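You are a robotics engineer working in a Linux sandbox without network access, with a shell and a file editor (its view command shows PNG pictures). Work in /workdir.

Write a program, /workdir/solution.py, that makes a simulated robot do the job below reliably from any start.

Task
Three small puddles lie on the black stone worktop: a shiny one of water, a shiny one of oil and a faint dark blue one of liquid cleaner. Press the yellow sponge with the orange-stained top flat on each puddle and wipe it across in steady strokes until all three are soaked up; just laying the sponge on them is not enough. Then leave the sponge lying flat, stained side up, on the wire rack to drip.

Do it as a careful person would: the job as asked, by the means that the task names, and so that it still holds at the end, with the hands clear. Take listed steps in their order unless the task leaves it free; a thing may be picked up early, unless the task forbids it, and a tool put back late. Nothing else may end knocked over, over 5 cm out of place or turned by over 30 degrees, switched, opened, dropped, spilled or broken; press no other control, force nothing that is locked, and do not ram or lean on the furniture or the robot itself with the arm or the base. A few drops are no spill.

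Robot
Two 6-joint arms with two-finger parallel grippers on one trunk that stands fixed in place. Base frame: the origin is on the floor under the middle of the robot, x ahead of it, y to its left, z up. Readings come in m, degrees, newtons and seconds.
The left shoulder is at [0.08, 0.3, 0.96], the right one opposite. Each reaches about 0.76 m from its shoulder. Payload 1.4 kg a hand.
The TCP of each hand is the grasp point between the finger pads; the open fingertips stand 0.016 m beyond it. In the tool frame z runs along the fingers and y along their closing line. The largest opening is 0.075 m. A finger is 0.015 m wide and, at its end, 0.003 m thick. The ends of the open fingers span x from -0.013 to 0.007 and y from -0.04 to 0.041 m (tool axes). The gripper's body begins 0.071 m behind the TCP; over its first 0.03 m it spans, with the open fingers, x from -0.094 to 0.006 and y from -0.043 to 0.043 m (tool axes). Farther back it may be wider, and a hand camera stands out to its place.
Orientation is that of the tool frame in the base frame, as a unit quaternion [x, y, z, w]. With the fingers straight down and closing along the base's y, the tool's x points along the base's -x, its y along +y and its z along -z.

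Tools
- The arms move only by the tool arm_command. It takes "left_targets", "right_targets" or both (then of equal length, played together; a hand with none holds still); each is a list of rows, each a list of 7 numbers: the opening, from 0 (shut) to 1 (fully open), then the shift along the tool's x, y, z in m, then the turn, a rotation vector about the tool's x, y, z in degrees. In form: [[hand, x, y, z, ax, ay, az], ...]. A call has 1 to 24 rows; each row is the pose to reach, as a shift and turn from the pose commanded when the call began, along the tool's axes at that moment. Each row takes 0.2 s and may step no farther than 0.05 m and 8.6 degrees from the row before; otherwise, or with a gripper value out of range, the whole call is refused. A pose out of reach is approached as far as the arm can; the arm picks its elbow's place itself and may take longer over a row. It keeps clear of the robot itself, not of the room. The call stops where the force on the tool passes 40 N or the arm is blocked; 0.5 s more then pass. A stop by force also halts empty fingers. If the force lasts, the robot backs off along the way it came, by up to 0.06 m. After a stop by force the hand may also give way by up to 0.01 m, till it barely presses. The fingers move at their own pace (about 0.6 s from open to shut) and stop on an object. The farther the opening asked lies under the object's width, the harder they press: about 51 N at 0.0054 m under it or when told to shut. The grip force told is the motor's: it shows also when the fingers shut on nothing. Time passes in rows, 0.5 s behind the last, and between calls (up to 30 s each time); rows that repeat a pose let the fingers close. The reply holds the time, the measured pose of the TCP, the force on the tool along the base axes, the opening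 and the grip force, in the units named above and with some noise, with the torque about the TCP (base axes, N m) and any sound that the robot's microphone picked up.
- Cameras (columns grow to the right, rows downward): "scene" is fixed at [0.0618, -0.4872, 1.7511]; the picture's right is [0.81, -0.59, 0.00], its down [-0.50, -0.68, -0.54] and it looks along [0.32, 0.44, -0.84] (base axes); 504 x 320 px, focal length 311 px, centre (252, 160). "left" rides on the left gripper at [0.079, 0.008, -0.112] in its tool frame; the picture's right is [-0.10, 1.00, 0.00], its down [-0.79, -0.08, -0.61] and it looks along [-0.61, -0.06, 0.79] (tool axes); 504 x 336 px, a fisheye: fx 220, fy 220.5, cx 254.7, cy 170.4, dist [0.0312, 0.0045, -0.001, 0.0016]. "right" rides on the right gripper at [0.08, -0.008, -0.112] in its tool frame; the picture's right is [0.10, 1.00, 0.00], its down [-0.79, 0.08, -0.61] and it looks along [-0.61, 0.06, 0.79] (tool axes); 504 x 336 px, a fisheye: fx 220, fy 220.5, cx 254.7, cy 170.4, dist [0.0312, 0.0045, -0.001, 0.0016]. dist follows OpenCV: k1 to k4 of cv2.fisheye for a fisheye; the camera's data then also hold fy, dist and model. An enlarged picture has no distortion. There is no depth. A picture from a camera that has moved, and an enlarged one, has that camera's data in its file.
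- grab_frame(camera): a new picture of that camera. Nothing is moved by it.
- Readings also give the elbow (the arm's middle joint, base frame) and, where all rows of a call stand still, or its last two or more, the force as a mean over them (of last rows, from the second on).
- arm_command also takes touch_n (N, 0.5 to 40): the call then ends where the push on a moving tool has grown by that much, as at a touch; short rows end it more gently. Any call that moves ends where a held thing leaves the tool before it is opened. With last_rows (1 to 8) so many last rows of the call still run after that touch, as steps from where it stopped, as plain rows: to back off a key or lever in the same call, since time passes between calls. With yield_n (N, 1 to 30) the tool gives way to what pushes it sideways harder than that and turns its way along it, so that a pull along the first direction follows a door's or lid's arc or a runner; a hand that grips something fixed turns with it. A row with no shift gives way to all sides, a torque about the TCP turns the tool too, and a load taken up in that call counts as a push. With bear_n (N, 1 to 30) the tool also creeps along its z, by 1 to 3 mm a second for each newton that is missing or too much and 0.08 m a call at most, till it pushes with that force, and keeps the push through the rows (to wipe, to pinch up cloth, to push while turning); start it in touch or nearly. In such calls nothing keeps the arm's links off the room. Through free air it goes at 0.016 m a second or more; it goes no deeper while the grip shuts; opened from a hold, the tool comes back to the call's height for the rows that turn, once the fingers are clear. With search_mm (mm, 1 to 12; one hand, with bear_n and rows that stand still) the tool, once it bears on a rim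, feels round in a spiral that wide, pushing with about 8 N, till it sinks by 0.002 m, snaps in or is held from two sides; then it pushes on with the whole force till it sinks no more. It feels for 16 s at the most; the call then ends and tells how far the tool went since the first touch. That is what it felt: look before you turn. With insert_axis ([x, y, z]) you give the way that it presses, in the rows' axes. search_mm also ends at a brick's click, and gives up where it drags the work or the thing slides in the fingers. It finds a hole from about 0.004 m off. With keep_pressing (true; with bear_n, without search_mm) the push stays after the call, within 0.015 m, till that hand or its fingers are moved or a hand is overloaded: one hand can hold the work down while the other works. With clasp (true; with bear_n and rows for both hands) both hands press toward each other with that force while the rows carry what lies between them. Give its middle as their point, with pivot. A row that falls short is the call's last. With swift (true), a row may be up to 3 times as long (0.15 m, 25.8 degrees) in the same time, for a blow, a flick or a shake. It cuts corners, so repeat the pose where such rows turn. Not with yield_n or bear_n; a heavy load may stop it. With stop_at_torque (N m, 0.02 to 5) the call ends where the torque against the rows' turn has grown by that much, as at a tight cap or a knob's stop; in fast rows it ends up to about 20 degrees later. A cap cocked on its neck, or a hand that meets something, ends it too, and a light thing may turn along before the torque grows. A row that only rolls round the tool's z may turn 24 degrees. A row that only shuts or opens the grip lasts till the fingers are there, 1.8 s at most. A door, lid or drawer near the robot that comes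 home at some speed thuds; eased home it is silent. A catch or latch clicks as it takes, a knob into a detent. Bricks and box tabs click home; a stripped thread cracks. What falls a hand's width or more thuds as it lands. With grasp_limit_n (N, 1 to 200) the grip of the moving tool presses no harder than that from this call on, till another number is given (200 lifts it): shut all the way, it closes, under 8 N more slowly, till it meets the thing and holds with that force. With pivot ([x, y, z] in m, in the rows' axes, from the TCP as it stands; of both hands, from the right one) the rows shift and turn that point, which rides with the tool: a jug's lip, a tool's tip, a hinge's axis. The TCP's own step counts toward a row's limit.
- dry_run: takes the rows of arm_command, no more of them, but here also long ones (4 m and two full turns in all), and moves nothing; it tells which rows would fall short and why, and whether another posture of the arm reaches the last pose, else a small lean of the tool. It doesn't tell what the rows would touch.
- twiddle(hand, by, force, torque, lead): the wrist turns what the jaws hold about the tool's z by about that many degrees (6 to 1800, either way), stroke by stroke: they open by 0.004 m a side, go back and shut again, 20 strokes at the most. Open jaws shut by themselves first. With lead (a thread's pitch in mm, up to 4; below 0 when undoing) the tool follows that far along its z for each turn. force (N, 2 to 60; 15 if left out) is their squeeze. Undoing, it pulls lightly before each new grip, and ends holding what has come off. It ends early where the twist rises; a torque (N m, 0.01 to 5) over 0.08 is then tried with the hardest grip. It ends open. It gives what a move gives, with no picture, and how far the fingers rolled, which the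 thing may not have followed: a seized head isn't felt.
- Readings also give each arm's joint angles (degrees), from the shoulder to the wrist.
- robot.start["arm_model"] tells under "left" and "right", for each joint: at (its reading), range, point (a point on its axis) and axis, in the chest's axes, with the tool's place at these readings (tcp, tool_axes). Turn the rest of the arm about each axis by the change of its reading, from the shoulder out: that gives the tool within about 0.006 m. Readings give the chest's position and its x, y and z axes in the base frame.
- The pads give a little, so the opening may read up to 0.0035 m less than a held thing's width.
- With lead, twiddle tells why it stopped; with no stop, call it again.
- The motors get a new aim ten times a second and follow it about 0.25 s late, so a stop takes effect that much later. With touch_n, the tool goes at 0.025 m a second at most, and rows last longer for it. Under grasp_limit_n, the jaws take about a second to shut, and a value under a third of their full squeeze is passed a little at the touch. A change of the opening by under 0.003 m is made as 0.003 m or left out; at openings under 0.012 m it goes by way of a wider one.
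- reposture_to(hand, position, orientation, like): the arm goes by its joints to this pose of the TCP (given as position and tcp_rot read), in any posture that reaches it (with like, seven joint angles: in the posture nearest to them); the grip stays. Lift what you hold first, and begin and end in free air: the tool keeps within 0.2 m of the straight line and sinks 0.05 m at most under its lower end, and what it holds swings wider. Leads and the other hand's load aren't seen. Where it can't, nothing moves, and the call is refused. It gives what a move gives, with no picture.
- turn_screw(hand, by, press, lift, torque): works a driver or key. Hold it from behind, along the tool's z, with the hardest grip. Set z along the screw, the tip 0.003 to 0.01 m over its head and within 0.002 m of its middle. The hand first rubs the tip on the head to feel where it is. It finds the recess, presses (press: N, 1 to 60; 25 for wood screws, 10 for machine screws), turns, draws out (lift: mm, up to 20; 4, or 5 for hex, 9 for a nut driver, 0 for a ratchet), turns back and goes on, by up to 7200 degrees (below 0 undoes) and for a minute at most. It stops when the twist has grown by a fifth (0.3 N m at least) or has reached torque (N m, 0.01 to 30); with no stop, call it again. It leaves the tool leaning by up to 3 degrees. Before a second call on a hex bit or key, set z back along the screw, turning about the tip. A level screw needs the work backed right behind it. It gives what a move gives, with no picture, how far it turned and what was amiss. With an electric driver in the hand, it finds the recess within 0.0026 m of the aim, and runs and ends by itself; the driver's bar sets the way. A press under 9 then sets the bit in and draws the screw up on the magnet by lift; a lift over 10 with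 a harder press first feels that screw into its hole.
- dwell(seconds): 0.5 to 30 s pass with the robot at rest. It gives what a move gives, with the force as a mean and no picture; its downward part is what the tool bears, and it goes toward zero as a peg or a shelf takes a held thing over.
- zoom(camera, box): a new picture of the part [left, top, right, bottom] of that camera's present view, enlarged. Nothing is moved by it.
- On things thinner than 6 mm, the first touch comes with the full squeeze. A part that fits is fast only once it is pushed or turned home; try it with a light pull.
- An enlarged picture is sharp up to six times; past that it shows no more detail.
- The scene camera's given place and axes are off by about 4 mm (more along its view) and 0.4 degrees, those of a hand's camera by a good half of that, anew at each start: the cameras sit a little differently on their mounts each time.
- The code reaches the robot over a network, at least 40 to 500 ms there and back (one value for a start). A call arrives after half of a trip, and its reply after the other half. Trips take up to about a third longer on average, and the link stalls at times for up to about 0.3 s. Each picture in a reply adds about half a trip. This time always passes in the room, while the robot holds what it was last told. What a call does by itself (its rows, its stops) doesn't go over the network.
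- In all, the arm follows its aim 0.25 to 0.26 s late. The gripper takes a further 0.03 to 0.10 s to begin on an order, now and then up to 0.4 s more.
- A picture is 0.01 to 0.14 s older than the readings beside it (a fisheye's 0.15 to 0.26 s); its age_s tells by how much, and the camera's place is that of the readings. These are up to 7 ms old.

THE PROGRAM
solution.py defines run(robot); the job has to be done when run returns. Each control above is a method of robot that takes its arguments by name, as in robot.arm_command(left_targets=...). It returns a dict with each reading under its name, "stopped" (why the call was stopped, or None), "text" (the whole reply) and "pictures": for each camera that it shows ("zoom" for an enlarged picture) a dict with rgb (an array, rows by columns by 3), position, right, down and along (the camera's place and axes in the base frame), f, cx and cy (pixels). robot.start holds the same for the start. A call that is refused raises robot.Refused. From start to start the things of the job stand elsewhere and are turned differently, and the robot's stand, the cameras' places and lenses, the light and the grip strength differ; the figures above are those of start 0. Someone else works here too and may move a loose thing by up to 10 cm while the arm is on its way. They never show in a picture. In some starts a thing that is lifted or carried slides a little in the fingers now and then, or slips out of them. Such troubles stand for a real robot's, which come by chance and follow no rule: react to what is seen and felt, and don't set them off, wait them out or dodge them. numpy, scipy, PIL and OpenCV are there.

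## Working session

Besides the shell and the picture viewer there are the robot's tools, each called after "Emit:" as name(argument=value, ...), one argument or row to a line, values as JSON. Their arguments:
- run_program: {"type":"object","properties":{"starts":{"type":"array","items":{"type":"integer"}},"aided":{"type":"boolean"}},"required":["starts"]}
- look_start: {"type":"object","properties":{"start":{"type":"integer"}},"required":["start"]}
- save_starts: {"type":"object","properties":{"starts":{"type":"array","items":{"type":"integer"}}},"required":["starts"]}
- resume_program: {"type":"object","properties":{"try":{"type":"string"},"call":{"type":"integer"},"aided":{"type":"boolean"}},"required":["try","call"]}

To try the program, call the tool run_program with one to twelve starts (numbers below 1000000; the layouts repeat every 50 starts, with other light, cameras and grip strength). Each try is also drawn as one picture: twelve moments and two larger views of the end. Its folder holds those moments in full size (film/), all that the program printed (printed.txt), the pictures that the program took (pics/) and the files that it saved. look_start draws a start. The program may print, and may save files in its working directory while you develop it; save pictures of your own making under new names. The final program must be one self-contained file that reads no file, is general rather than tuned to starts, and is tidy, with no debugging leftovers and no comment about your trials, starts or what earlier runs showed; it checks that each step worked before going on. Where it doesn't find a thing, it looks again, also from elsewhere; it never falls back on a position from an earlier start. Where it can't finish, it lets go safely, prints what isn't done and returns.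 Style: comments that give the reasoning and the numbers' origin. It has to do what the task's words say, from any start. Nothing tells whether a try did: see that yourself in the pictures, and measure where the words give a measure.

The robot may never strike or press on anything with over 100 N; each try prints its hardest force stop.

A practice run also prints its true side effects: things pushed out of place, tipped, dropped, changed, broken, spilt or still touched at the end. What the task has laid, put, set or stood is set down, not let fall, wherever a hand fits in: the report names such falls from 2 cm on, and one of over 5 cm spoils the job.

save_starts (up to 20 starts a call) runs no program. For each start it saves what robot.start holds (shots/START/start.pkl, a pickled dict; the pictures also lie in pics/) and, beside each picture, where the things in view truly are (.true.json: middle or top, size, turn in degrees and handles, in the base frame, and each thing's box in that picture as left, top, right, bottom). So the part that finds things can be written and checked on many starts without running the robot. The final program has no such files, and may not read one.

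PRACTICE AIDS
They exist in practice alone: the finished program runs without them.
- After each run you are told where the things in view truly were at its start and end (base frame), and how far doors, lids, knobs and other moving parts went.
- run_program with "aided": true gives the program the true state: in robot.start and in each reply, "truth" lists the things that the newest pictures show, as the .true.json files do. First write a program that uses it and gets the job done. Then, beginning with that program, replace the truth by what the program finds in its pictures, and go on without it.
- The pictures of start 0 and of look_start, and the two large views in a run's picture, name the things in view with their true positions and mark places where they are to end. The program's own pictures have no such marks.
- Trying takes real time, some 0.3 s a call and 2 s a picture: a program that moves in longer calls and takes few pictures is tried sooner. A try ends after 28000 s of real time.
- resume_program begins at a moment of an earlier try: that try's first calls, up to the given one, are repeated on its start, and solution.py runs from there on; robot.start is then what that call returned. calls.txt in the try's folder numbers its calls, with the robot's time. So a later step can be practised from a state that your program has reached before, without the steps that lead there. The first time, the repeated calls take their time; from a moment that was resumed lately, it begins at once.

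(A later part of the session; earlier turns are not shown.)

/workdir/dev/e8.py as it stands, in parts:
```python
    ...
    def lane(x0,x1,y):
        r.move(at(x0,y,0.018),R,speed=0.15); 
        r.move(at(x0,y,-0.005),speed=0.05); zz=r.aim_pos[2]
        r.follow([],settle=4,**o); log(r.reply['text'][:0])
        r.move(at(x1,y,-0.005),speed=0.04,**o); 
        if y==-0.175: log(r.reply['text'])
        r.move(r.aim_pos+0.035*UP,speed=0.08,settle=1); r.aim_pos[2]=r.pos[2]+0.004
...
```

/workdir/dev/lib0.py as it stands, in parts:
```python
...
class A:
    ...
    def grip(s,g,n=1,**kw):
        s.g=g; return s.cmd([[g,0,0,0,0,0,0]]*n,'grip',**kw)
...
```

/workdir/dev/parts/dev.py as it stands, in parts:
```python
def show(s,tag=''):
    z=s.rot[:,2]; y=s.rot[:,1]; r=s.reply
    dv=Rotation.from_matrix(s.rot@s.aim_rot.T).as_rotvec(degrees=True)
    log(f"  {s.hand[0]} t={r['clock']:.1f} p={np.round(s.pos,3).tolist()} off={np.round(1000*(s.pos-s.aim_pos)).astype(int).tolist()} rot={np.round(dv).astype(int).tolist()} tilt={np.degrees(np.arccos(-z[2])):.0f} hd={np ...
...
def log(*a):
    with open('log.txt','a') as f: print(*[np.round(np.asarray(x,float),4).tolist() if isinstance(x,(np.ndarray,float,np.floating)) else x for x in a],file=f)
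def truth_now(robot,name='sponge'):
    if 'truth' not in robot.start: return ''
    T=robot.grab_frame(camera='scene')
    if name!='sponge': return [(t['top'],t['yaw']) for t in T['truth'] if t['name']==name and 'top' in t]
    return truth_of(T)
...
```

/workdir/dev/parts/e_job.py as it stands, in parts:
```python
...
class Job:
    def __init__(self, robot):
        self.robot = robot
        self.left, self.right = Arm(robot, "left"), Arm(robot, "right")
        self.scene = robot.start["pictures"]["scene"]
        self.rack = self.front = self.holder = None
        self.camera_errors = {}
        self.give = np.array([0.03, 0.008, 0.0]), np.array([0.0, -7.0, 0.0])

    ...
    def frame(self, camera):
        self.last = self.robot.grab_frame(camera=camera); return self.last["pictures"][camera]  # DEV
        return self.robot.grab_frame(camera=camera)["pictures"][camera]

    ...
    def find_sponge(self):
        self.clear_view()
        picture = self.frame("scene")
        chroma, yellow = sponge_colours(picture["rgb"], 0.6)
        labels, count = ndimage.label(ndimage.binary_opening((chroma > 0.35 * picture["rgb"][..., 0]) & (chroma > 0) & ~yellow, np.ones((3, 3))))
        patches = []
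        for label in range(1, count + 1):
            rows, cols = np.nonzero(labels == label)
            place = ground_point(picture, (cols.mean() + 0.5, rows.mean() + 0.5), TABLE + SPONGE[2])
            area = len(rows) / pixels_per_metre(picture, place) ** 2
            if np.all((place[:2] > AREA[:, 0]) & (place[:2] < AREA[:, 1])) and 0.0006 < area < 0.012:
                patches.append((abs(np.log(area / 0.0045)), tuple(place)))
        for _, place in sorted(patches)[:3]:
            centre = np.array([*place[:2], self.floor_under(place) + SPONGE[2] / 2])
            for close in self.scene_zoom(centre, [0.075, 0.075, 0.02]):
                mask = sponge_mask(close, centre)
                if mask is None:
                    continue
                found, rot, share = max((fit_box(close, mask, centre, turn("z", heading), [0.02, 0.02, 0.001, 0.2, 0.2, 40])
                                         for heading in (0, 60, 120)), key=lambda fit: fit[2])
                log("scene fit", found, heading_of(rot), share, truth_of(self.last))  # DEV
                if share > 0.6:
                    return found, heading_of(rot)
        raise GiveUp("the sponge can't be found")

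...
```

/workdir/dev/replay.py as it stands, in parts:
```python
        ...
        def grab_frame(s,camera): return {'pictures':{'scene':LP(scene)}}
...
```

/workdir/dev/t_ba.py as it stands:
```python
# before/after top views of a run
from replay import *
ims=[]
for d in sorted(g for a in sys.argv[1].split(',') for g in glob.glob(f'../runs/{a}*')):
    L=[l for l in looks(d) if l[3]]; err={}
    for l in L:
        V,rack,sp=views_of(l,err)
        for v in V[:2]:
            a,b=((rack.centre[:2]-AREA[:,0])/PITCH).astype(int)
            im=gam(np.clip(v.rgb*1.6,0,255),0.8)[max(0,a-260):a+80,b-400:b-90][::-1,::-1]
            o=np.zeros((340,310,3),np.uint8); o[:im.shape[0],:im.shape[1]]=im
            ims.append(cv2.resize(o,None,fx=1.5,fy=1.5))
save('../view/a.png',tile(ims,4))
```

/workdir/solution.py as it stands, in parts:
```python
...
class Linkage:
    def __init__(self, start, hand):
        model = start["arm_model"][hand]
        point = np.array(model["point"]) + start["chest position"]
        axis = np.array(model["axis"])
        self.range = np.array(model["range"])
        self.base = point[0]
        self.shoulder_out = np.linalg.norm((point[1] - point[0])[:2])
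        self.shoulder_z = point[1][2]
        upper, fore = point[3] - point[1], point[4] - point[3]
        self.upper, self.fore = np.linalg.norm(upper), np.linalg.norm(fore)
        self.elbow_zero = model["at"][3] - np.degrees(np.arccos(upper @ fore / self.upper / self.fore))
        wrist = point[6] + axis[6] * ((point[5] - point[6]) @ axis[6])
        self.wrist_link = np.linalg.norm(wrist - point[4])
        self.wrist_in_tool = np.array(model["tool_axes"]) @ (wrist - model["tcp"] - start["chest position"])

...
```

View /workdir/view/a.png

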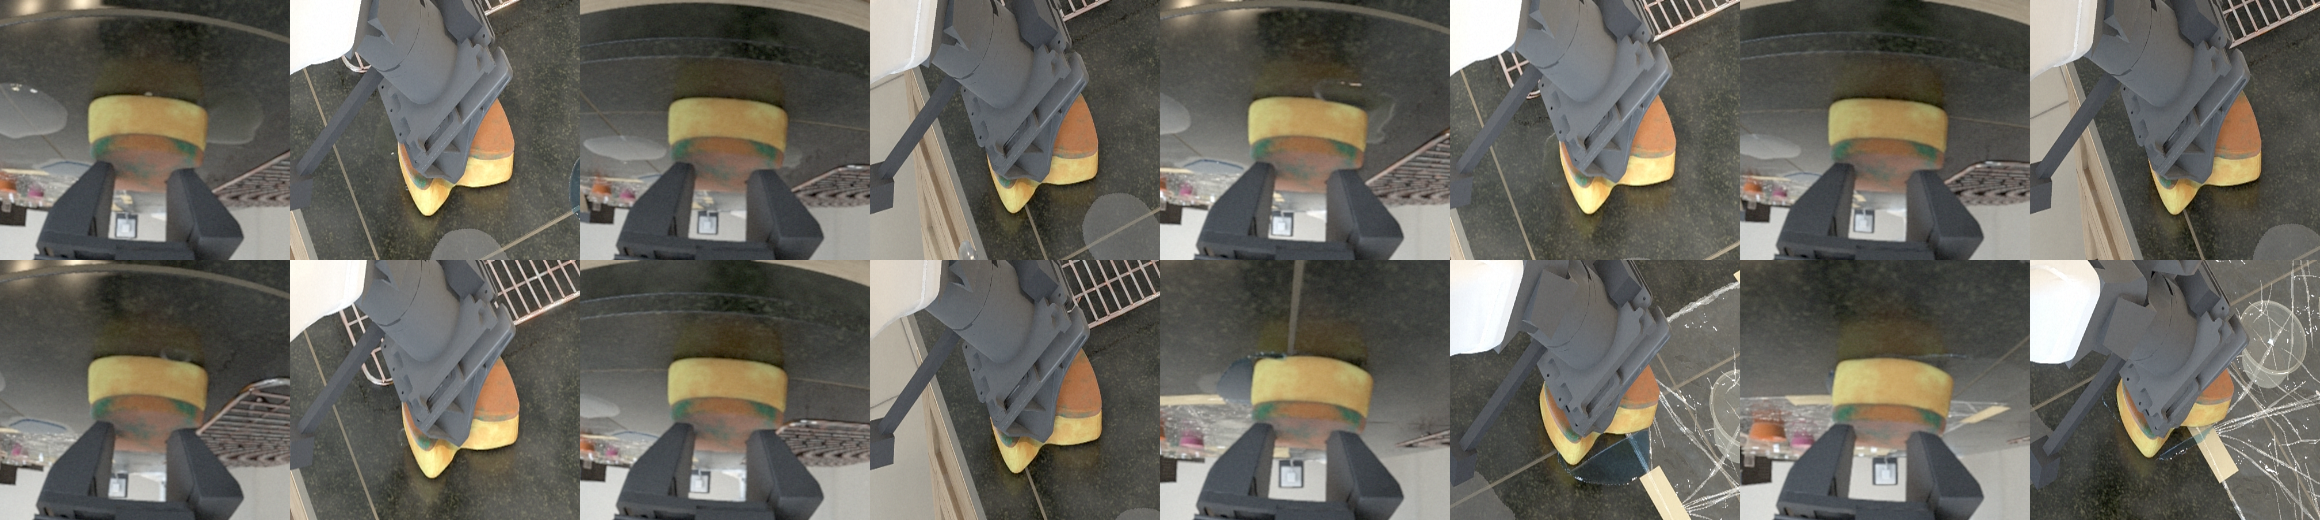

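```bash
cd /workdir/dev; python t_ba.py 024
```

```text
(no output)
```

View /workdir/view/a.png

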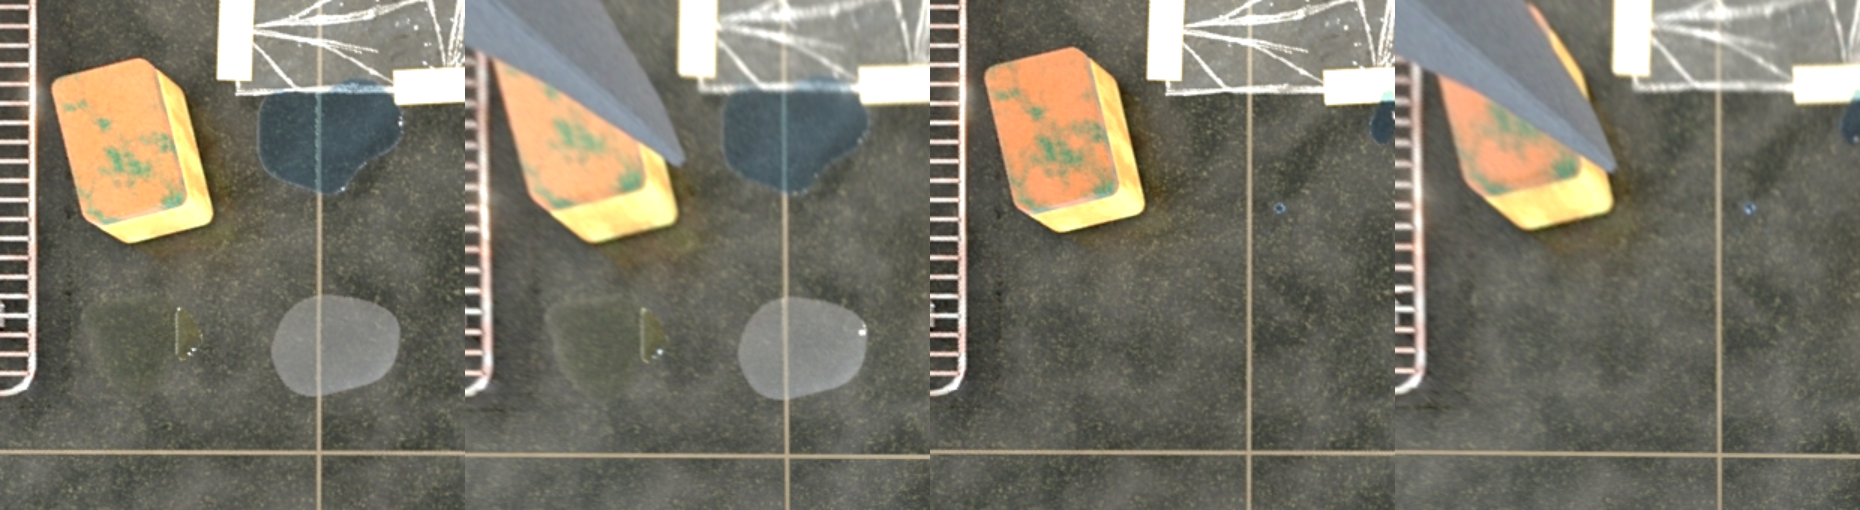

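```bash
cd /workdir/dev
grep -h -B3 -A3 'flicker' ../runs/021_start223/log.txt | cut -c1-200 | sed -n 1,60p; grep -h -B1 flicker ../runs/02*/log.txt | grep STOP | awk '{print $5,$6,$7,$8,$9}' | cut -c1-60 | head -60 | column -c 200
```

```text
  r t=38.1 p=[0.588, -0.043, 0.931] off=[2, 1, 8] rot=[0, -1, 0] tilt=41 hd=-1 F=[-0.9, 0.6, 1.6] w=0.0342 gf=9.2
gripped 0.0342 9.2 [0.0006, -0.0118, 0.0022] None
  r t=39.6 p=[0.585, -0.045, 0.941] off=[-1, -1, 3] rot=[0, 0, 0] tilt=40 hd=-1 F=[-0.1, -0.3, 1.1] w=0.034 gf=7.9 STOP stopped in row 1 (right hand): the held thing left the tool; the commanded pose 
flicker 
slid [-0.0014, 0.0002, -0.0029] None
  r t=40.5 p=[0.585, -0.045, 0.942] off=[-1, -1, 4] rot=[0, 0, 0] tilt=40 hd=-1 F=[-3.4, -2.4, -0.4] w=0.034 gf=8.5
slid [-0.0007, 0.0005, -0.0022] None
--
  r t=52.4 p=[0.397, -0.191, 0.925] off=[30, 6, 5] rot=[2, -8, -1] tilt=41 hd=-2 F=[4.9, 0.3, 4.8] w=0.0342 gf=9.0
stroked [0.4007, -0.1767, 0.917] [0.0003, -0.0022, -0.0032]
  r t=53.7 p=[0.394, -0.188, 0.942] off=[-2, 0, -22] rot=[0, 0, 0] tilt=40 hd=-1 F=[0.1, -1.3, -1.5] w=0.034 gf=8.4 STOP stopped in row 4 (right hand): the held thing left the tool; the commanded pose
flicker 
slid [0.0004, -0.0001, -0.0029] None
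  r t=54.8 p=[0.394, -0.189, 0.958] off=[-2, -1, -6] rot=[0, 1, 0] tilt=39 hd=-1 F=[2.8, 0.7, -0.8] w=0.034 gf=8.5
  r t=55.6 p=[0.396, -0.189, 0.953] off=[0, -1, 0] rot=[0, 0, 0] tilt=40 hd=-1 F=[1.5, 1.4, 1.2] w=0.034 gf=8.3
--
  r t=64.1 p=[0.396, -0.167, 0.925] off=[30, 8, -7] rot=[2, -8, -1] tilt=40 hd=-1 F=[5.4, 0.9, 4.6] w=0.0344 gf=9.1
stroked [0.4009, -0.1567, 0.917] [-0.0002, 0.0017, -0.0029]
  r t=66.0 p=[0.392, -0.17, 0.938] off=[-4, -2, -39] rot=[0, 1, 0] tilt=39 hd=-1 F=[0.6, -0.2, 0.2] w=0.034 gf=8.4 STOP stopped in row 4 (right hand): the held thing left the tool; the commanded pose 
flicker 
slid [-0.0007, 0.0005, -0.0034] None
  r t=67.4 p=[0.394, -0.169, 0.97] off=[-2, -1, -7] rot=[0, 1, 0] tilt=39 hd=-1 F=[-2.5, -1.3, -3.5] w=0.034 gf=7.9
  r t=68.3 p=[0.396, -0.168, 0.957] off=[0, 0, 4] rot=[0, 0, 0] tilt=40 hd=-1 F=[0.6, 0.5, 2.5] w=0.034 gf=8.4
--
  r t=76.8 p=[0.395, -0.147, 0.926] off=[29, 9, -5] rot=[3, -8, -1] tilt=40 hd=-1 F=[5.1, 0.9, 4.3] w=0.0344 gf=9.0
stroked [0.401, -0.1367, 0.917] [-0.0011, 0.0014, -0.0026]
  r t=78.6 p=[0.393, -0.151, 0.939] off=[-3, -3, -36] rot=[0, 1, -1] tilt=39 hd=-1 F=[-0.7, -0.2, -0.1] w=0.034 gf=8.7 STOP stopped in row 4 (right hand): the held thing left the tool; the commanded p
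flicker 
slid [-0.0007, 0.0002, -0.0034] None
  r t=79.9 p=[0.396, -0.149, 0.97] off=[-1, -1, -5] rot=[0, 1, 0] tilt=39 hd=-1 F=[-0.8, -1.4, -2.9] w=0.034 gf=8.1
  r t=80.9 p=[0.397, -0.149, 0.954] off=[1, 0, 3] rot=[0, 0, 0] tilt=40 hd=-1 F=[2.0, 1.9, 2.9] w=0.034 gf=7.9
--
  r t=89.3 p=[0.396, -0.128, 0.926] off=[29, 9, -6] rot=[3, -8, -1] tilt=40 hd=-1 F=[4.5, 1.4, 4.3] w=0.0344 gf=9.5
stroked [0.4011, -0.1167, 0.917] [-0.0001, 0.0001, -0.0024]
  r t=91.2 p=[0.394, -0.13, 0.938] off=[-3, -1, -39] rot=[0, 0, 0] tilt=40 hd=-1 F=[0.1, 0.2, 0.3] w=0.034 gf=7.8 STOP stopped in row 4 (right hand): the held thing left the tool; the commanded pose i
flicker 
slid [-0.0, 0.0, -0.0032] None
  r t=92.5 p=[0.397, -0.128, 0.97] off=[0, 0, -7] rot=[-1, 1, 0] tilt=39 hd=-1 F=[0.9, -1.2, -2.7] w=0.034 gf=8.1
  r t=93.5 p=[0.397, -0.128, 0.955] off=[0, 1, 2] rot=[0, 0, 0] tilt=40 hd=-1 F=[0.0, 0.8, 2.4] w=0.034 gf=8.3
--
  r t=102.0 p=[0.399, -0.06, 0.926] off=[31, 12, -3] rot=[4, -7, -2] tilt=40 hd=-1 F=[5.1, 1.0, 5.6] w=0.0344 gf=9.3
stroked [0.4018, -0.0508, 0.917] [0.002, 0.0024, -0.0021]
  r t=104.0 p=[0.396, -0.064, 0.937] off=[-1, -2, -37] rot=[-1, 1, 0] tilt=39 hd=-1 F=[0.5, 0.0, 0.3] w=0.034 gf=8.4 STOP stopped in row 4 (right hand): the held thing left the tool; the commanded pos
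flicker 
slid [-0.0, 0.0005, -0.0035] None
  r t=105.3 p=[0.397, -0.063, 0.966] off=[0, -1, -8] rot=[-1, 1, 0] tilt=39 hd=-1 F=[-0.8, -0.9, -4.0] w=0.034 gf=8.2
  r t=106.3 p=[0.398, -0.062, 0.956] off=[1, 0, 1] rot=[0, 0, 0] tilt=40 hd=-1 F=[3.8, 3.9, 1.6] w=0.034 gf=8.1
--
  r t=114.7 p=[0.396, -0.034, 0.927] off=[29, 13, -2] rot=[4, -7, -2] tilt=40 hd=-1 F=[4.9, 2.8, 4.5] w=0.0344 gf=9.1
stroked [0.402, -0.0238, 0.917] [-0.0017, 0.001, -0.0016]
  r t=116.5 p=[0.396, -0.037, 0.939] off=[-1, -2, -34] rot=[-1, 0, 0] tilt=40 hd=-1 F=[0.5, 0.0, -0.5] w=0.034 gf=8.1 STOP stopped in row 4 (right hand): the held thing left the tool; the commanded po
flicker 
slid [-0.0, 0.0005, -0.0038] None
  r t=117.8 p=[0.396, -0.037, 0.964] off=[-2, -2, -9] rot=[-1, 1, 0] tilt=39 hd=-1 F=[1.5, 0.6, -2.5] w=0.034 gf=8.0
  r t=118.8 p=[0.398, -0.036, 0.956] off=[0, -1, 1] rot=[0, 0, 0] tilt=40 hd=-1 F=[1.7, 2.4, 0.6] w=0.034 gf=8.2
--
  r t=126.9 p=[0.394, -0.011, 0.928] off=[26, 10, -2] rot=[4, -7, -2] tilt=39 hd=-1 F=[4.8, 2.0, 4.0] w=0.0344 gf=8.8
stroked [0.4021, 0.0032, 0.917] [-0.0034, -0.0024, -0.0007]
  r t=129.0 p=[0.395, -0.012, 0.942] off=[-2, -3, -32] rot=[-1, 1, 0] tilt=39 hd=-1 F=[0.6, -0.4, 0.2] w=0.034 gf=7.6 STOP stopped in row 4 (right hand): the held thing left the tool; the commanded po
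flicker bash: column: command not found
```

```bash
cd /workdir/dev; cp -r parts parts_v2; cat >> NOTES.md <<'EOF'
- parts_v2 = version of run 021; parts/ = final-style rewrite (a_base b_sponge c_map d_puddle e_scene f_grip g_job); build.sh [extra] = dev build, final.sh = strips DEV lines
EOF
rm parts/e_job.py
cat > parts/a_base.py <<'EOF'
"""Wipes three puddles off a worktop with a sponge and leaves the sponge on the wire rack.

1. Find the rack, the sponge and the puddles. A puddle counts where two cameras agree on it.
2. Take the sponge by its long sides, guided by the hand's camera. If the arm can't take it
   where it lies, first bring it nearer.
3. Press it down and draw it over each puddle in straight, overlapping strokes.
4. Put it back, look at the worktop again and wipe up whatever is left.
5. Lay it on the rack, stand back and check how it lies.

Lengths are in metres and angles in degrees, in the base frame unless said otherwise.
A heading is a turn about the vertical from the base's x; the sponge's is that of its long axis.
"""

import contextlib
import itertools

import cv2
import numpy as np
from scipy import ndimage
from scipy.optimize import least_squares, minimize
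from scipy.spatial.transform import Rotation

# Measured sizes of the things; where they stand is found anew in the pictures.
TABLE = 0.900                             # height of the worktop
SPONGE = np.array([0.094, 0.064, 0.034])  # length, width, thickness
RACK = np.array([0.38, 0.26, 0.018])      # length, width, height

OPENING = 0.075  # the gripper's widest, from the robot's description
UP = np.array([0.0, 0.0, 1.0])


class Setback(Exception):
    """A step didn't work: let go, look again and try anew."""


class GiveUp(Exception):
    """Trying anew won't help."""


# ---------------------------------------------------------------- geometry


def turn(axis, degrees):
    return Rotation.from_euler(axis, degrees, degrees=True).as_matrix()


def spin(vector):
    return Rotation.from_rotvec(vector, degrees=True).as_matrix()


def spin_of(rot):
    return Rotation.from_matrix(rot).as_rotvec(degrees=True)


def unit(heading):
    return turn("z", heading)[:, 0]


def heading_of(rot):
    """Heading of the sponge or of the tool, read from the y axis, which both keep about level."""
    return np.degrees(np.arctan2(-rot[0, 1], rot[1, 1]))


def folded(heading, to, period=180):
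    """Of the headings that are alike for a symmetric thing, the one nearest to `to`."""
    return (heading - to + period / 2) % period - period / 2 + to


def tool_rotation(heading, tilt):
    """Fingers tilted from straight down towards the heading, closing across it."""
    return turn("z", heading) @ turn("y", -tilt) @ np.diag([-1.0, 1.0, -1.0])


def box_corners(centre, half, heading=0):
    signs = np.array(list(itertools.product((-1, 1), repeat=3)))
    return centre + (signs * half) @ turn("z", heading).T


def sponge_corners(centre, heading):
    return box_corners(centre, SPONGE / 2, heading)


def project(picture, points):
    """Pixel (column, row) of each point, in a plain or a fisheye picture."""
    ray = np.asarray(points, float) - picture["position"]
    x, y, z = ray @ picture["right"], ray @ picture["down"], ray @ picture["along"]
    if picture.get("model") == "fisheye":
        r = np.hypot(x, y) + 1e-12
        theta = np.arctan2(r, z)
        scale = theta * (1 + sum(k * theta ** (2 * i + 2) for i, k in enumerate(picture["dist"]))) / r
    else:
        scale = 1 / np.maximum(z, 1e-3)
    fy = picture.get("fy", picture["f"])
    return np.stack([picture["cx"] + picture["f"] * x * scale, picture["cy"] + fy * y * scale], -1)


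def along_ray(picture, points, height):
    """Where the camera's rays through the points meet a level plane."""
    ray = points - picture["position"]
    return picture["position"] + ray * (height - picture["position"][2]) / ray[..., 2:]


# ---------------------------------------------------------------- the arms


class Linkage:
    """An arm's geometry, from the robot's own model, to tell beforehand what the arm can reach.

    The first joint swings a plane in which shoulder, elbow and wrist bend; the last two joints
    yaw and roll the tool. The model lists seven joints, of which the third stays at zero.
    """

    def __init__(self, start, hand):
        model = start["arm_model"][hand]
        point = np.array(model["point"]) + start["chest position"]
        axis = np.array(model["axis"])
        self.range = np.array(model["range"])[[1, 3, 4, 5, 6]]
        self.base = point[0] * [1, 1, 0]
        self.shoulder_out = np.linalg.norm((point[1] - point[0])[:2])
        self.shoulder_z = point[1][2]
        upper, fore = point[3] - point[1], point[4] - point[3]
        self.upper, self.fore = np.linalg.norm(upper), np.linalg.norm(fore)
        self.elbow_zero = model["at"][3] - np.degrees(np.arccos(upper @ fore / self.upper / self.fore))
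        wrist = point[6] + axis[6] * ((point[5] - point[6]) @ axis[6])
        self.wrist_link = np.linalg.norm(wrist - point[4])
        self.wrist_in_tool = np.array(model["tool_axes"]) @ (wrist - model["tcp"] - start["chest position"])

    def solve(self, pos, rot):
        """How far the arm is from full stretch at this pose, and its joint angles from the shoulder on."""
        wrist = pos + rot @ self.wrist_in_tool
        out = (wrist - self.base) * [1, 1, 0]
        radius = np.linalg.norm(out)
        out /= radius
        side, z = np.cross(UP, out), rot[:, 2]
        yaw = np.arcsin(np.clip(z @ side, -1, 1))
        pitch = np.arctan2(z @ out, -z[2])
        r = radius - self.wrist_link * np.sin(pitch) - self.shoulder_out
        h = wrist[2] + self.wrist_link * np.cos(pitch) - self.shoulder_z
        span = np.hypot(r, h)
        bend = np.arccos(np.clip((span**2 - self.upper**2 - self.fore**2) / (2 * self.upper * self.fore), -1, 1))
        shoulder = np.arctan2(r, h) - np.arctan2(self.fore * np.sin(bend), self.upper + self.fore * np.cos(bend))
        level = side - z * (z @ side)
        roll = np.arctan2(np.cross(level, rot[:, 1]) @ z, level @ rot[:, 1])
        shoulder, elbow = np.degrees(shoulder), np.degrees(bend) + self.elbow_zero
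        joints = [shoulder, elbow, 180 - np.degrees(pitch) - shoulder - elbow, 90 - np.degrees(yaw), np.degrees(roll)]
        return self.upper + self.fore - span, np.array(joints)

    def spare(self, pos, rot):
        """Reach left over at this pose; a degree from a joint's limit counts as 2 mm."""
        slack, joints = self.solve(pos, rot)
        return min(slack, 0.002 * np.min(np.minimum(joints - self.range[:, 0], self.range[:, 1] - joints)))


class Arm:
    """One arm, moved by poses in the base frame. `pos` and `rot` are as read, `aim_*` as commanded."""

    def __init__(self, robot, hand):
        self.robot, self.hand = robot, hand
        self.linkage = Linkage(robot.start, hand)
        self.outward = 1 if hand == "left" else -1
        self.opening = 1.0
        self.camera_offset = 0.0  # how far the camera sees its own fingers off to the side
        self.drift = np.zeros(3)  # how far this hand last saw the sponge from where the scene camera had
        self.read(robot.start)
        self.aim_pos, self.aim_rot = self.pos, self.rot

    def read(self, reply):
        self.reply = reply; self.force = np.array(reply[self.hand + "_wrist_force"]); self.width = reply[self.hand + "_grip_width"]  # DEV
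        self.pos = np.array(reply[self.hand + "_position"])
        self.rot = Rotation.from_quat(reply[self.hand + "_tcp_rot"]).as_matrix()
        self.grip_force = reply[self.hand + "_gripper_force"]

    def bearing(self, pos):
        x, y, _ = pos - self.linkage.base
        return np.degrees(np.arctan2(y, x))

    def steps_through(self, poses, speed):
        """Poses for rows of 0.2 s along straight lines; 7 degrees a row stays under the limit of 8.6."""
        steps = []
        last_pos, last_rot = self.aim_pos, self.aim_rot
        for pos, rot in poses:
            # A row out of reach would leave the commanded pose unknown, so stay 2 mm short of full stretch.
            pos = pos - unit(self.bearing(pos)) * max(0, 0.002 - self.linkage.solve(pos, rot)[0])
            shift, twist = pos - last_pos, spin_of(last_rot.T @ rot)
            count = int(np.ceil(max(np.linalg.norm(shift) / (0.2 * speed), np.linalg.norm(twist) / 7, 1e-6)))
            steps += [(last_pos + shift * k, last_rot @ spin(twist * k)) for k in np.linspace(0, 1, count + 1)[1:]]
            last_pos, last_rot = pos, rot
        return steps

    def follow(self, poses, speed=0.2, settle=0, **options):
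        """Goes through the poses and rests for `settle` rows. False if the robot reports its load lost."""
        steps = self.steps_through(poses, speed)
        steps += [steps[-1] if steps else (self.aim_pos, self.aim_rot)] * settle
        for first in range(0, len(steps), 24):  # a call takes 24 rows at most
            chunk = steps[first:first + 24]
            rows = [np.r_[self.opening, self.aim_rot.T @ (pos - self.aim_pos), spin_of(self.aim_rot.T @ rot)].tolist()
                    for pos, rot in chunk]
            reply = self.robot.arm_command(**{self.hand + "_targets": rows}, **options)
            self.read(reply)
            self.aim_pos, self.aim_rot = chunk[-1]
            show(self)  # DEV
            if reply["stopped"]:
                self.aim_pos, self.aim_rot = self.pos, self.rot
                if "left the tool" in reply["stopped"]:
                    return False
                raise Setback(f"the {self.hand} arm ran into something")
        return True

    def move(self, pos, rot=None, **options):
        self.follow([(pos, self.aim_rot if rot is None else rot)], **options)

    def set_opening(self, width):
        self.opening = width / OPENING
        self.follow([], settle=3)  # 0.6 s, the fingers' time for their whole way

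    def swing_to(self, bearing):
        """Swings round the shoulder, drawn in and 14 cm up, clear of the worktop and of the other arm."""
        now = self.bearing(self.aim_pos)
        bearings = np.linspace(now, bearing, 2 + int(abs(bearing - now) / 25))
        self.follow([(self.linkage.base + 0.28 * unit(b) + (TABLE + 0.14) * UP, tool_rotation(b, 12))
                     for b in bearings], speed=0.22)

    def stand_back(self):
        """Rises straight up from the worktop, then swings aside, out of the scene camera's way."""
        if self.pos[2] < TABLE + 0.09:
            self.move(self.aim_pos + (TABLE + 0.10 - self.pos[2]) * UP, speed=0.12)
        if abs(self.bearing(self.aim_pos) - 70 * self.outward) > 1:
            self.swing_to(70 * self.outward)
EOF
cat > parts/b_sponge.py <<'EOF'


# ---------------------------------------------------------------- the sponge in a picture


def sponge_shape(radius=0.006, bevel=0.002):
    """Points whose hull is the sponge: a box with rounded corners and bevelled edges."""
    core = SPONGE / 2 - [radius, radius, bevel]
    rounding = [[(radius - inset) * np.cos(a), (radius - inset) * np.sin(a), inset]
                for inset in (0, bevel) for a in np.radians([0, 30, 60, 90])]
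    return np.vstack([box_corners(0, core + offset) for offset in rounding])


def blurred(image, sigma):
    return cv2.GaussianBlur(image.astype(np.float32), (0, 0), sigma)


def disc(size):
    return cv2.getStructuringElement(cv2.MORPH_ELLIPSE, (int(size) | 1,) * 2)


def pixels_per_metre(picture, point):
    return picture["f"] / ((point - picture["position"]) @ picture["along"])


def sponge_colours(rgb, blur):
    """How strongly each pixel shows one of the sponge's colours (0 if none), and whether that is yellow.

    The foam's yellow and the top's orange and green all lack blue, which stone and wire don't.
    Yellow has to be purer, because the foam casts a yellow glow on the stone round it.
    """
    red, green, blue = np.moveaxis(blurred(rgb, blur), -1, 0)
    bright = np.maximum(red, green)
    chroma = np.where(bright > blue, bright - np.minimum(red, blue), 0)
    yellow = (green > 0.74 * red) & (green < 1.1 * red)
    return chroma * (chroma > np.maximum(25, np.where(yellow, 0.34, 0.25) * bright)), yellow


def sponge_mask(picture, centre):
    """The sponge's silhouette near the expected centre, or None."""
    px = pixels_per_metre(picture, centre)
    chroma, yellow = sponge_colours(picture["rgb"], max(0.6, 0.0004 * px))
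    u, v = project(picture, centre)
    rows, cols = np.indices(chroma.shape)
    near = (np.hypot(cols - u, rows - v) < SPONGE[0] / 2 * px) & (chroma > 0)
    if near.sum() < 0.0005 * px**2:  # a tenth of the top
        return None
    # Set by the sponge's own colour, the level suits any light and leaves out its dim mirror image.
    mask = chroma > np.where(yellow, 0.45, 0.3) * np.percentile(chroma[near], 70)
    # Drop wires and specks (2 mm), bridge the dark seam under the top (7 mm), cut off tails (8 mm).
    mask = cv2.morphologyEx(mask.astype(np.uint8), cv2.MORPH_OPEN, disc(0.002 * px))
    mask = ndimage.binary_fill_holes(cv2.morphologyEx(mask, cv2.MORPH_CLOSE, disc(0.007 * px)))
    labels, count = ndimage.label(cv2.morphologyEx(mask.astype(np.uint8), cv2.MORPH_OPEN, disc(0.008 * px)))
    if count == 0:
        return None
    return labels == 1 + np.argmax(ndimage.sum(near, labels, np.arange(1, count + 1)))


def outward_normals(hull):
    normal = (np.roll(hull, -1, 0) - hull)[:, ::-1] * [1, -1]
    return normal / (np.linalg.norm(normal, axis=1, keepdims=True) + 1e-9)


def colour_edges(colourful, hull, reach, count):
    """At `count` places round a hull, the point within `reach` pixels where colour fades most steeply."""
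    along = np.r_[0, np.cumsum(np.linalg.norm(np.roll(hull, -1, 0) - hull, axis=1))]
    at = np.linspace(0, along[-1], count, endpoint=False)
    start = np.stack([np.interp(at, along, np.r_[line, line[0]]) for line in hull.T], -1)
    normal = outward_normals(hull)[np.searchsorted(along, at, "right") - 1]
    rays = start[:, None] + normal[:, None] * np.arange(-reach, reach, 0.25)[:, None]
    profile = ndimage.map_coordinates(colourful, [rays[..., 1] - 0.5, rays[..., 0] - 0.5], order=1, cval=np.nan)
    whole = np.isfinite(profile).all(1)
    return rays[whole, np.argmin(np.gradient(profile[whole], axis=1), 1)]


def fit_sponge(picture, mask, centre, rot, spread):
    """Fits the sponge's shape to its outline, first to the mask's and then to the exact colour edges.

    `spread` is how far the pose may stray from the one given: three shifts and three turns.
    Returns the centre, the rotation and the share of the outline that fits within 1.5 mm.
    """
    shape, px, count = sponge_shape(), pixels_per_metre(picture, centre), 120
    origin = np.full(6, 10.0)  # away from zero, since the solver's steps are relative to the values

    def pose(x):
        x = (x - origin) * spread
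        return centre + x[:3], spin(x[3:]) @ rot

    def hull_at(x):
        middle, axes = pose(x)
        return cv2.convexHull(project(picture, middle + shape @ axes.T).astype(np.float32))[:, 0].astype(float)

    def gaps(x, edge):
        hull = hull_at(x)
        normal = outward_normals(hull)
        return (edge @ normal.T - np.sum(hull * normal, 1)).max(1) / px

    def improve(x, edge, tolerance):
        def misfit(x):
            gap = gaps(x, edge) / tolerance  # weighed by its logarithm, a hidden stretch does little harm
            return np.r_[0.5 * np.sign(gap) * np.sqrt(np.log1p(gap**2)), x - origin]
        return least_squares(misfit, x, diff_step=1e-3, max_nfev=25).x

    contours, _ = cv2.findContours(mask.astype(np.uint8), cv2.RETR_EXTERNAL, cv2.CHAIN_APPROX_NONE)
    edge = max(contours, key=len)[:, 0]
    edge = edge[np.all((edge > 0) & (edge < np.array(mask.shape[::-1]) - 1), axis=1)] + 0.5
    x = improve(origin, edge[::1 + len(edge) // count], 0.004)
    colourful = np.sqrt(np.ptp(blurred(picture["rgb"], max(1.0, 0.0005 * px)), axis=-1) + 10)
    for reach in (0.007, 0.004, 0.003):
        edge = colour_edges(colourful, hull_at(x), reach * px, count)
        x = improve(x, edge, reach / 4)
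    return *pose(x), np.sum(np.abs(gaps(x, edge)) < 0.0015) / count


def sampled(picture, image, points):
    """An image's values where the picture shows a grid of points."""
    return cv2.remap(image.astype(np.float32), project(picture, points).astype(np.float32) - 0.5, None, cv2.INTER_CUBIC)


def stain_is_up(picture, centre, rot):
    """Whether the upper face is the stained one; on a toppled sponge it is the yellow foam."""
    x, y = np.meshgrid(np.linspace(-0.4, 0.4, 9), np.linspace(-0.4, 0.4, 9))
    top = centre + (np.stack([x, y, np.full_like(x, 0.5)], -1) * SPONGE) @ rot.T
    chroma, yellow = sponge_colours(picture["rgb"], 1)
    log("  foam on top", np.mean(sampled(picture, yellow & (chroma > 0), top)))  # DEV
    return np.mean(sampled(picture, yellow & (chroma > 0), top)) < 0.5


def slopes(picture, image, line, way, steps):
    """How steeply an image changes along `way`, at each of the steps from each point of a line."""
    return np.gradient(sampled(picture, image, line[:, None] + steps[:, None] * way), axis=1)


def finger_offset(picture, pos, rot):
    """How far to the side a hand's camera sees its own open fingers, since it sits askew on its mount."""
    steps = np.arange(-0.007, 0.0071, 0.00025)
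    z = np.arange(-0.03, 0.012, 0.001)
    offsets = []
    for y in (-OPENING / 2, OPENING / 2):
        edge = pos + np.c_[0.65 * z - 0.016, np.full_like(z, y), z] @ rot.T  # a finger's slanted inner edge
        slope = np.linalg.norm(slopes(picture, picture["rgb"], edge, rot[:, 1], steps), axis=-1)
        offsets.append(steps[np.argmax(np.median(slope, axis=0))])
    return np.mean(offsets) if np.ptp(offsets) < 0.004 else 0.0  # only if both fingers tell the same


def fit_end(picture, centre, rot):
    """The sponge's centre as a hand's camera sees it from close behind, within 16 mm of the one given.

    From there the fingers and the mirror image spoil the outline, but the near end's yellow face is
    clear. Its two sides give the sideways place and, by their distance, the range; the seam
    under the top, 8 mm above the middle, gives the height.
    """
    red, green, blue = np.moveaxis(np.log(blurred(picture["rgb"], 0.8) + 8), -1, 0)
    foam = np.minimum(red, green)
    steps = np.arange(-0.016, 0.0161, 0.00025)
    seam = np.array([-SPONGE[0] / 2, 0, 0.008])

    def edge(image, middle, half, way):
        line = centre + (middle + np.linspace(-1, 1, 15)[:, None] * half) @ rot.T
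        slope = np.median(slopes(picture, image, line, rot @ way, steps), axis=0)
        STRENGTH.append(round(float(-slope.min()), 3))  # DEV
        if slope.min() > -0.000:
            raise Setback("the sponge isn't in front of the hand's camera")
        return steps[np.argmin(slope)]

    up = edge(foam, seam, [0, 0.015, 0], UP)
    # The sides are sought in the middle of the foam, 5 mm in from the end, where the rounded corners end.
    right, left = (edge(foam - blue, seam + [0.005, side * SPONGE[1] / 2, up - 0.011], 0.007 * UP, [0, side, 0])
                   for side in (-1, 1))
    seen = centre + rot @ (seam + [0, (left - right) / 2, up])
    scale = SPONGE[1] / (SPONGE[1] + left + right)
    return picture["position"] + (seen - picture["position"]) * scale - rot @ seam
EOF
cat > parts/c_map.py <<'EOF'


# ---------------------------------------------------------------- the worktop from above

PITCH = 0.001                                   # cell of the top views, so their sizes in cells are millimetres
AREA = np.array([[0.30, 0.88], [-0.44, 0.46]])  # x and y range searched: a little more than the arms can reach


def map_points(height=TABLE):
    xs, ys = (np.arange(low, high, PITCH) for low, high in AREA)
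    return np.stack([*np.meshgrid(xs, ys, indexing="ij"), np.full((len(xs), len(ys)), height)], -1)


def top_view(pictures, points):
    """The colour that the pictures show at each point, blended over their borders, and where they show any."""
    total, weight = np.zeros(points.shape, np.float32), np.zeros(points.shape[:2], np.float32)
    for picture in pictures:
        pixel = project(picture, points).astype(np.float32) - 0.5
        inside = np.minimum(pixel, np.array(picture["rgb"].shape[1::-1]) - 1 - pixel).min(-1).clip(0, 20)
        total += inside[..., None] * cv2.remap(picture["rgb"], pixel, None, cv2.INTER_LINEAR)
        weight += inside
    return total / np.maximum(weight, 1e-6)[..., None], weight > 0


def brightness(rgb):
    """On a log scale, so that differences don't depend on the light; the 8 tames the grain in the dark."""
    return np.log(rgb.mean(-1) + 8)


def pattern(rgb, seen):
    """Joints, veins and puddles' edges, clipped so that a glare counts no more than they do."""
    detail = blurred(brightness(rgb), 3) - blurred(brightness(rgb), 12)
    return np.tanh(detail / 0.1) * ndimage.binary_erosion(seen, iterations=12)


def camera_error(pictures, reference):
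    """The turn by which a hand camera's pose is misread, found by matching the scene camera's top view."""
    points = map_points()
    own = pattern(*top_view(pictures, points))
    camera = pictures[0]["position"]
    wanted = (pattern(reference.rgb, reference.covered) * reference.stone)[::5, ::5]
    rays = points[::5, ::5][wanted != 0] - camera
    wanted = wanted[wanted != 0]

    def mismatch(error):
        places = along_ray(pictures[0], camera + rays @ spin(error).T, TABLE)[:, :2]
        return -wanted @ ndimage.map_coordinates(own, ((places - AREA[:, 0]) / PITCH).T, order=1)

    # The robot's description allows for 6 degrees.
    coarse = min(itertools.product(range(-6, 7), range(-6, 7), (-4, 0, 4)), key=mismatch)
    options = {"initial_simplex": coarse + np.eye(4, 3), "xatol": 0.05}
    log("aligned", minimize(mismatch, coarse, method="Nelder-Mead", options=options).x)  # DEV
    return spin(minimize(mismatch, coarse, method="Nelder-Mead", options=options).x)


class Rack:
    """The wire rack, by the middle of its top and the heading of its long side."""

    def __init__(self, centre, heading):
        self.centre, self.heading = centre, heading
        self.axes = turn("z", heading)

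    def corners(self):
        return box_corners(self.centre - RACK[2] / 2 * UP, RACK / 2, self.heading)

    def inset(self, points):
        """How far points lie inside the rack's outline; negative outside."""
        local = (points - self.centre) @ self.axes
        return (RACK[:2] / 2 - np.abs(local[..., :2])).min(-1)

    def overlap(self, centre, heading):
        """How far a sponge at this place reaches over the rack; negative if it is clear of it."""
        return self.inset(sponge_corners(centre, heading)).max()

    def props(self, centre, heading):
        """Whether a sponge at this place leans on the rim, by more than the 6 mm of its rounded corner."""
        return self.inset(centre) <= 0 and self.overlap(centre, heading) > 0.006

    def resting(self, centre, heading):
        """Height of the middle, and rotation, of a sponge that lies at this place."""
        if not self.props(centre, heading):
            return TABLE + RACK[2] * (self.inset(centre) > 0) + SPONGE[2] / 2, turn("z", heading)
        local = (centre - self.centre) @ self.axes
        side = np.argmax(np.abs(local[:2]) - RACK[:2] / 2)
        outward = self.axes[:, side] * np.sign(local[side])
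        extent = ((sponge_corners(centre, heading) - centre) @ outward).max()
        slope = np.arctan2(RACK[2], extent - self.inset(centre))
        lean = spin(np.cross(UP, outward) * np.degrees(slope))
        return TABLE + extent * np.sin(slope) + SPONGE[2] / 2 * np.cos(slope), lean @ turn("z", heading)


def find_rack(pictures):
    """The rack-sized rectangle that is best filled with parallel wires, or None."""
    view, seen = top_view(pictures, map_points(TABLE + RACK[2]))
    grey = blurred(brightness(view), 0.7)
    # A wire is under 7 mm wide and 40 % brighter than the stone; the gaps between wires are under 15 mm.
    wire = grey - cv2.morphologyEx(grey, cv2.MORPH_OPEN, np.ones((7, 7))) > 0.35
    grid = cv2.morphologyEx(wire.astype(np.uint8), cv2.MORPH_CLOSE, disc(15))
    # With their angle doubled, the slopes of parallel wires add up, while those of creases cancel out.
    down, across = np.gradient(grey)
    doubled = (down + 1j * across) ** 2
    lined = ndimage.gaussian_filter(doubled / (np.abs(doubled) + 0.003), 12)
    grid = np.where(seen, grid * np.clip(np.abs(lined) / 0.15, 0, 1) - 0.5, 0).astype(np.float32)
    main = np.degrees(np.angle(np.sum((lined**2)[grid > 0]))) / 4
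    size = np.round(RACK[1::-1] / PITCH).astype(int)
    side = int(np.hypot(*grid.shape))
    best, rack = 0.15, None  # a whole rack scores about 0.5, bare stone under 0
    for heading in (main, main + 90):
        axes = turn("z", -heading)[:2, :2]
        to_map = np.c_[axes, (np.array(grid.shape[::-1]) - axes @ (side, side)) / 2]
        square = cv2.warpAffine(grid, to_map, (side, side), flags=cv2.WARP_INVERSE_MAP)
        inner, outer = (cv2.boxFilter(square, -1, box.tolist(), normalize=False, borderType=cv2.BORDER_CONSTANT)
                        for box in (size, size + 30))
        _, score, _, at = cv2.minMaxLoc((2 * inner - outer) / size.prod())  # wires within, none just outside
        if score > best:
            middle = AREA[:, 0] + PITCH * (to_map @ [*at, 1])[::-1]
            best, rack = score, Rack(np.r_[middle, TABLE + RACK[2]], heading)
    log("rack", *([rack.centre, rack.heading, best] if rack else []))  # DEV
    return rack
EOF
cat > parts/d_puddle.py <<'EOF'


# ---------------------------------------------------------------- the puddles

# The least step in its sign (see View) by which a liquid has to stand out from the stone round it:
# about 40 % of the step that it usually makes, and above the stone's own mottling.
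LIQUIDS = {"water": 0.12, "oil": 0.025, "cleaner": 0.12}
UNSEEN = -9.0  # below any sign's value, so it sorts first


def circle(radius, count):
    angles = 2 * np.pi * np.arange(count) / count
    return np.round(radius / PITCH * np.c_[np.cos(angles), np.sin(angles)]).astype(int)


class View:
    """One camera's top view of the worktop, with a sign of each liquid in each cell."""

    def __init__(self, pictures, things):
        self.points = map_points()
        self.rgb, self.covered = top_view(pictures, self.points)
        smooth = blurred(cv2.medianBlur(self.rgb.round().astype(np.uint8), 9), 2)  # without specks and joints
        red, green, blue = np.moveaxis(np.log(smooth + 8), -1, 0)
        light = (red + green + blue) / 3
        self.redness = red - green
        # Water is paler than the stone, oil yellower and a little darker, and the cleaner bluer.
        self.signs = {"water": light, "oil": (red + 2 * green) / 3 - blue - 0.1 * light, "cleaner": blue - red}
        # Things hide the stone behind them, and their mirror images tint it in front of them.
        hidden = np.zeros(light.shape, np.uint8)
        for corners in things:
            flat = along_ray(pictures[0], np.vstack([corners, corners * [1, 1, -1] + 2 * TABLE * UP]), TABLE)
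            cells = ((flat[:, :2] - AREA[:, 0]) / PITCH)[:, ::-1].astype(np.int32)
            cv2.fillConvexPoly(hidden, cv2.convexHull(cells), 1)
        seen = self.covered & (cv2.dilate(hidden, np.ones((9, 9))) == 0)
        # Tape, cups and glare are over 2.5 times as bright as the stone; no puddle is.
        self.stone = seen & (light < np.percentile(light[seen], 25) + np.log(2.5))

    def near(self, cell, radius):
        return np.linalg.norm(self.points - self.points[cell], axis=-1) < radius

    def samples(self, liquid, rows, cols):
        """Sorted signs within and round a puddle at these cells; the puddles measure 6 to 9 cm across."""
        pad = 60
        signs = np.pad(np.where(self.stone, self.signs[liquid], UNSEEN), pad, constant_values=UNSEEN)
        within = np.vstack([circle(0.008, 6), circle(0.016, 10), circle(0.022, 14)])
        return [np.sort(signs[np.add.outer(rows + pad, ring[:, 0]), np.add.outer(cols + pad, ring[:, 1])], -1)
                for ring in (within, circle(0.052, 36))]

    def spots(self, liquid):
        """All that looks like a puddle of this liquid."""
        rows, cols = np.mgrid[:self.stone.shape[0]:3, :self.stone.shape[1]:3]
        within, around = self.samples(liquid, rows, cols)
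        # Three quarters of the inside have to beat nearly all of the ring, half of which has to be in view.
        score = np.where(around[..., 18] > UNSEEN, within[..., 7] - around[..., -5], UNSEEN)
        peaks = (score == ndimage.maximum_filter(score, 21)) & (score > LIQUIDS[liquid])
        spots = [Spot(self, liquid, *peak) for peak in zip(score[peaks], zip(rows[peaks], cols[peaks]))]
        # A puddle covers well over 10 cm2, and none is redder than the stone, as an orange thing's mirror image is.
        return [spot for spot in spots if len(spot.points) * PITCH**2 > 0.001 and np.median(self.redness[spot.wet])
                < np.median(self.redness[self.stone & self.near(spot.cell, 0.1)]) + 0.1]


class Spot:
    """A puddle as one view shows it."""

    def __init__(self, view, liquid, score, cell):
        self.view, self.liquid, self.score, self.cell = view, liquid, score, cell
        within, self.around = (np.median(signs[signs > UNSEEN]) for signs in view.samples(liquid, *cell))
        self.contrast = within - self.around
        wet = (view.signs[liquid] > self.around + 0.4 * self.contrast) & view.stone & view.near(cell, 0.06)
        labels, _ = ndimage.label(ndimage.binary_opening(wet, np.ones((5, 5))))
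        self.wet = np.isin(labels, labels[view.near(cell, 0.025)]) & (labels > 0)
        self.points = view.points[self.wet]

    def compare(self, later):
        """The cells that are wet in a later view from the same place, and those that can be judged at all.

        Judging by the change cancels the stone's mottling: a wet cell has kept its sign, or has
        gained it because the sponge pushed liquid there. The strokes reach 10 cm from the middle.
        """
        judged = self.view.stone & later.stone & self.view.near(self.cell, 0.1)
        ring = judged & ~self.view.near(self.cell, 0.06)
        first, now = self.view.signs[self.liquid], later.signs[self.liquid]
        now = now - (np.median((now - first)[ring]) if ring.any() else 0)  # the exposure may have changed
        change = (now - first) / self.contrast
        wet = np.where(self.wet, change > -0.3, change > 0.5) & (now > self.around + 0.5 * self.contrast)
        return wet & judged, judged


def agreed(spots):
    """The clearest two spots that different views show at one place, or None; a glare shifts with the view."""
    pairs = [(a, b) for a, b in itertools.combinations(spots, 2)
             if a.view is not b.view and np.linalg.norm(a.points.mean(0) - b.points.mean(0)) < 0.025]
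    return max(pairs, key=lambda pair: min(spot.score for spot in pair), default=None)


def remains_of(pair, later_views):
    """What is left of a puddle, in patches at least 7 mm wide."""
    wet, judged = np.swapaxes([spot.compare(later_views[spot.view]) for spot in pair], 0, 1)
    # Where the puddle lay one view will do if the other doesn't deny it; elsewhere the
    # sponge's yellow glow can pass for oil, so there it takes both.
    left = np.where(pair[0].wet | pair[1].wet, wet.any(0) & ~(judged & ~wet).any(0), wet.all(0))
    return pair[0].view.points[ndimage.binary_opening(left, np.ones((7, 7)))]
EOF
cat > parts/e_scene.py <<'EOF'


# ---------------------------------------------------------------- looking

# Where the hands look from, in turn: hand, bearing from its shoulder, distance from it, tilt.
VIEWPOINTS = [("right", 10, 0.365, 24), ("right", 31, 0.405, 28), ("left", -10, 0.365, 24), ("left", -31, 0.405, 28)]


class Look:
    """What a camera sees from where it stands now: its whole picture and enlarged tiles of it."""

    def __init__(self, robot, camera):
        self.robot, self.camera = robot, camera
        self.whole = robot.grab_frame(camera=camera)["pictures"][camera]
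        self.tiles = []
        self.error = np.eye(3)

    def corrected(self, picture):
        return {**picture, **{axis: self.error.T @ picture[axis] for axis in ("right", "down", "along")}}

    def correct(self, error):
        self.error = error
        self.whole, *self.tiles = map(self.corrected, [self.whole, *self.tiles])

    def zoom(self, pixels):
        """The enlarged box round these pixels, in a list that is empty if the box lies out of view."""
        size = self.whole["rgb"].shape[1::-1]
        low, high = (np.clip(bound(pixels, 0), 0, size).astype(int).tolist() for bound in (np.min, np.max))
        if min(np.subtract(high, low)) < 12:
            return []
        return [self.corrected(self.robot.zoom(camera=self.camera, box=low + high)["pictures"]["zoom"])]

    def close_up(self, centre, half):
        return self.zoom(project(self.whole, box_corners(centre, half)))


def orange_patches(picture):
    """Middles of the orange patches that could be the sponge's top, the likeliest first."""
    points = map_points(TABLE + SPONGE[2])
    rgb, _ = top_view([picture], points)
    chroma, yellow = sponge_colours(rgb, 1.5)
    labels, count = ndimage.label(ndimage.binary_opening((chroma > 0.35 * rgb[..., 0]) & ~yellow, np.ones((7, 7))))
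    patches = [points[labels == label] for label in range(1, count + 1)]
    # The stain covers about three quarters of the top, and most of it may be hidden.
    sizes = [len(patch) * PITCH**2 / (0.75 * SPONGE[0] * SPONGE[1]) for patch in patches]
    return [patches[i].mean(0) for i in np.argsort(np.abs(np.log(sizes))) if 0.15 < sizes[i] < 2.5]


def find_sponge(look, rack):
    """Centre and heading of the sponge, if it lies stained side up, or None."""
    spread = [0.02, 0.02, 0.01, 0.5, 0.5, 40]
    for patch in orange_patches(look.whole)[:3]:
        centre = patch - SPONGE[2] / 2 * UP
        for close in look.close_up(centre, [0.08, 0.08, 0.025]):
            mask = sponge_mask(close, centre)
            if mask is None:
                continue
            fits = [fit_sponge(close, mask, centre, turn("z", heading), spread) for heading in (0, 60, 120)]
            centre, rot, share = max(fits, key=lambda fit: fit[2])
            # One picture gives a ray, not a depth. What the sponge rests on fixes its height and lean.
            for _ in range(2):
                height, rot = rack.resting(centre, heading_of(rot))
                centre, rot, share = fit_sponge(close, mask, along_ray(close, centre, height), rot, spread)
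                centre = along_ray(close, centre, height)
            log("scene fit", centre, heading_of(rot), share, rack.props(centre, heading_of(rot)))  # DEV
            if share > 0.6 and stain_is_up(close, centre, rot):
                return centre, heading_of(rot)
    return None


class Scene:
    """What is known of the worktop. All places are as the scene camera sees them."""

    def __init__(self, robot, arms):
        self.robot, self.arms = robot, arms
        self.overview = self.rack = self.sponge = None
        self.front = None  # the rack's near edge as first seen: the worktop reaches at least that near
        self.camera_errors = {}
        self.first_views = []

    def things(self):
        return ([self.rack.corners()] if self.rack else []) + ([sponge_corners(*self.sponge)] if self.sponge else [])

    def stand_back(self, but=None):
        for arm in self.arms.values():
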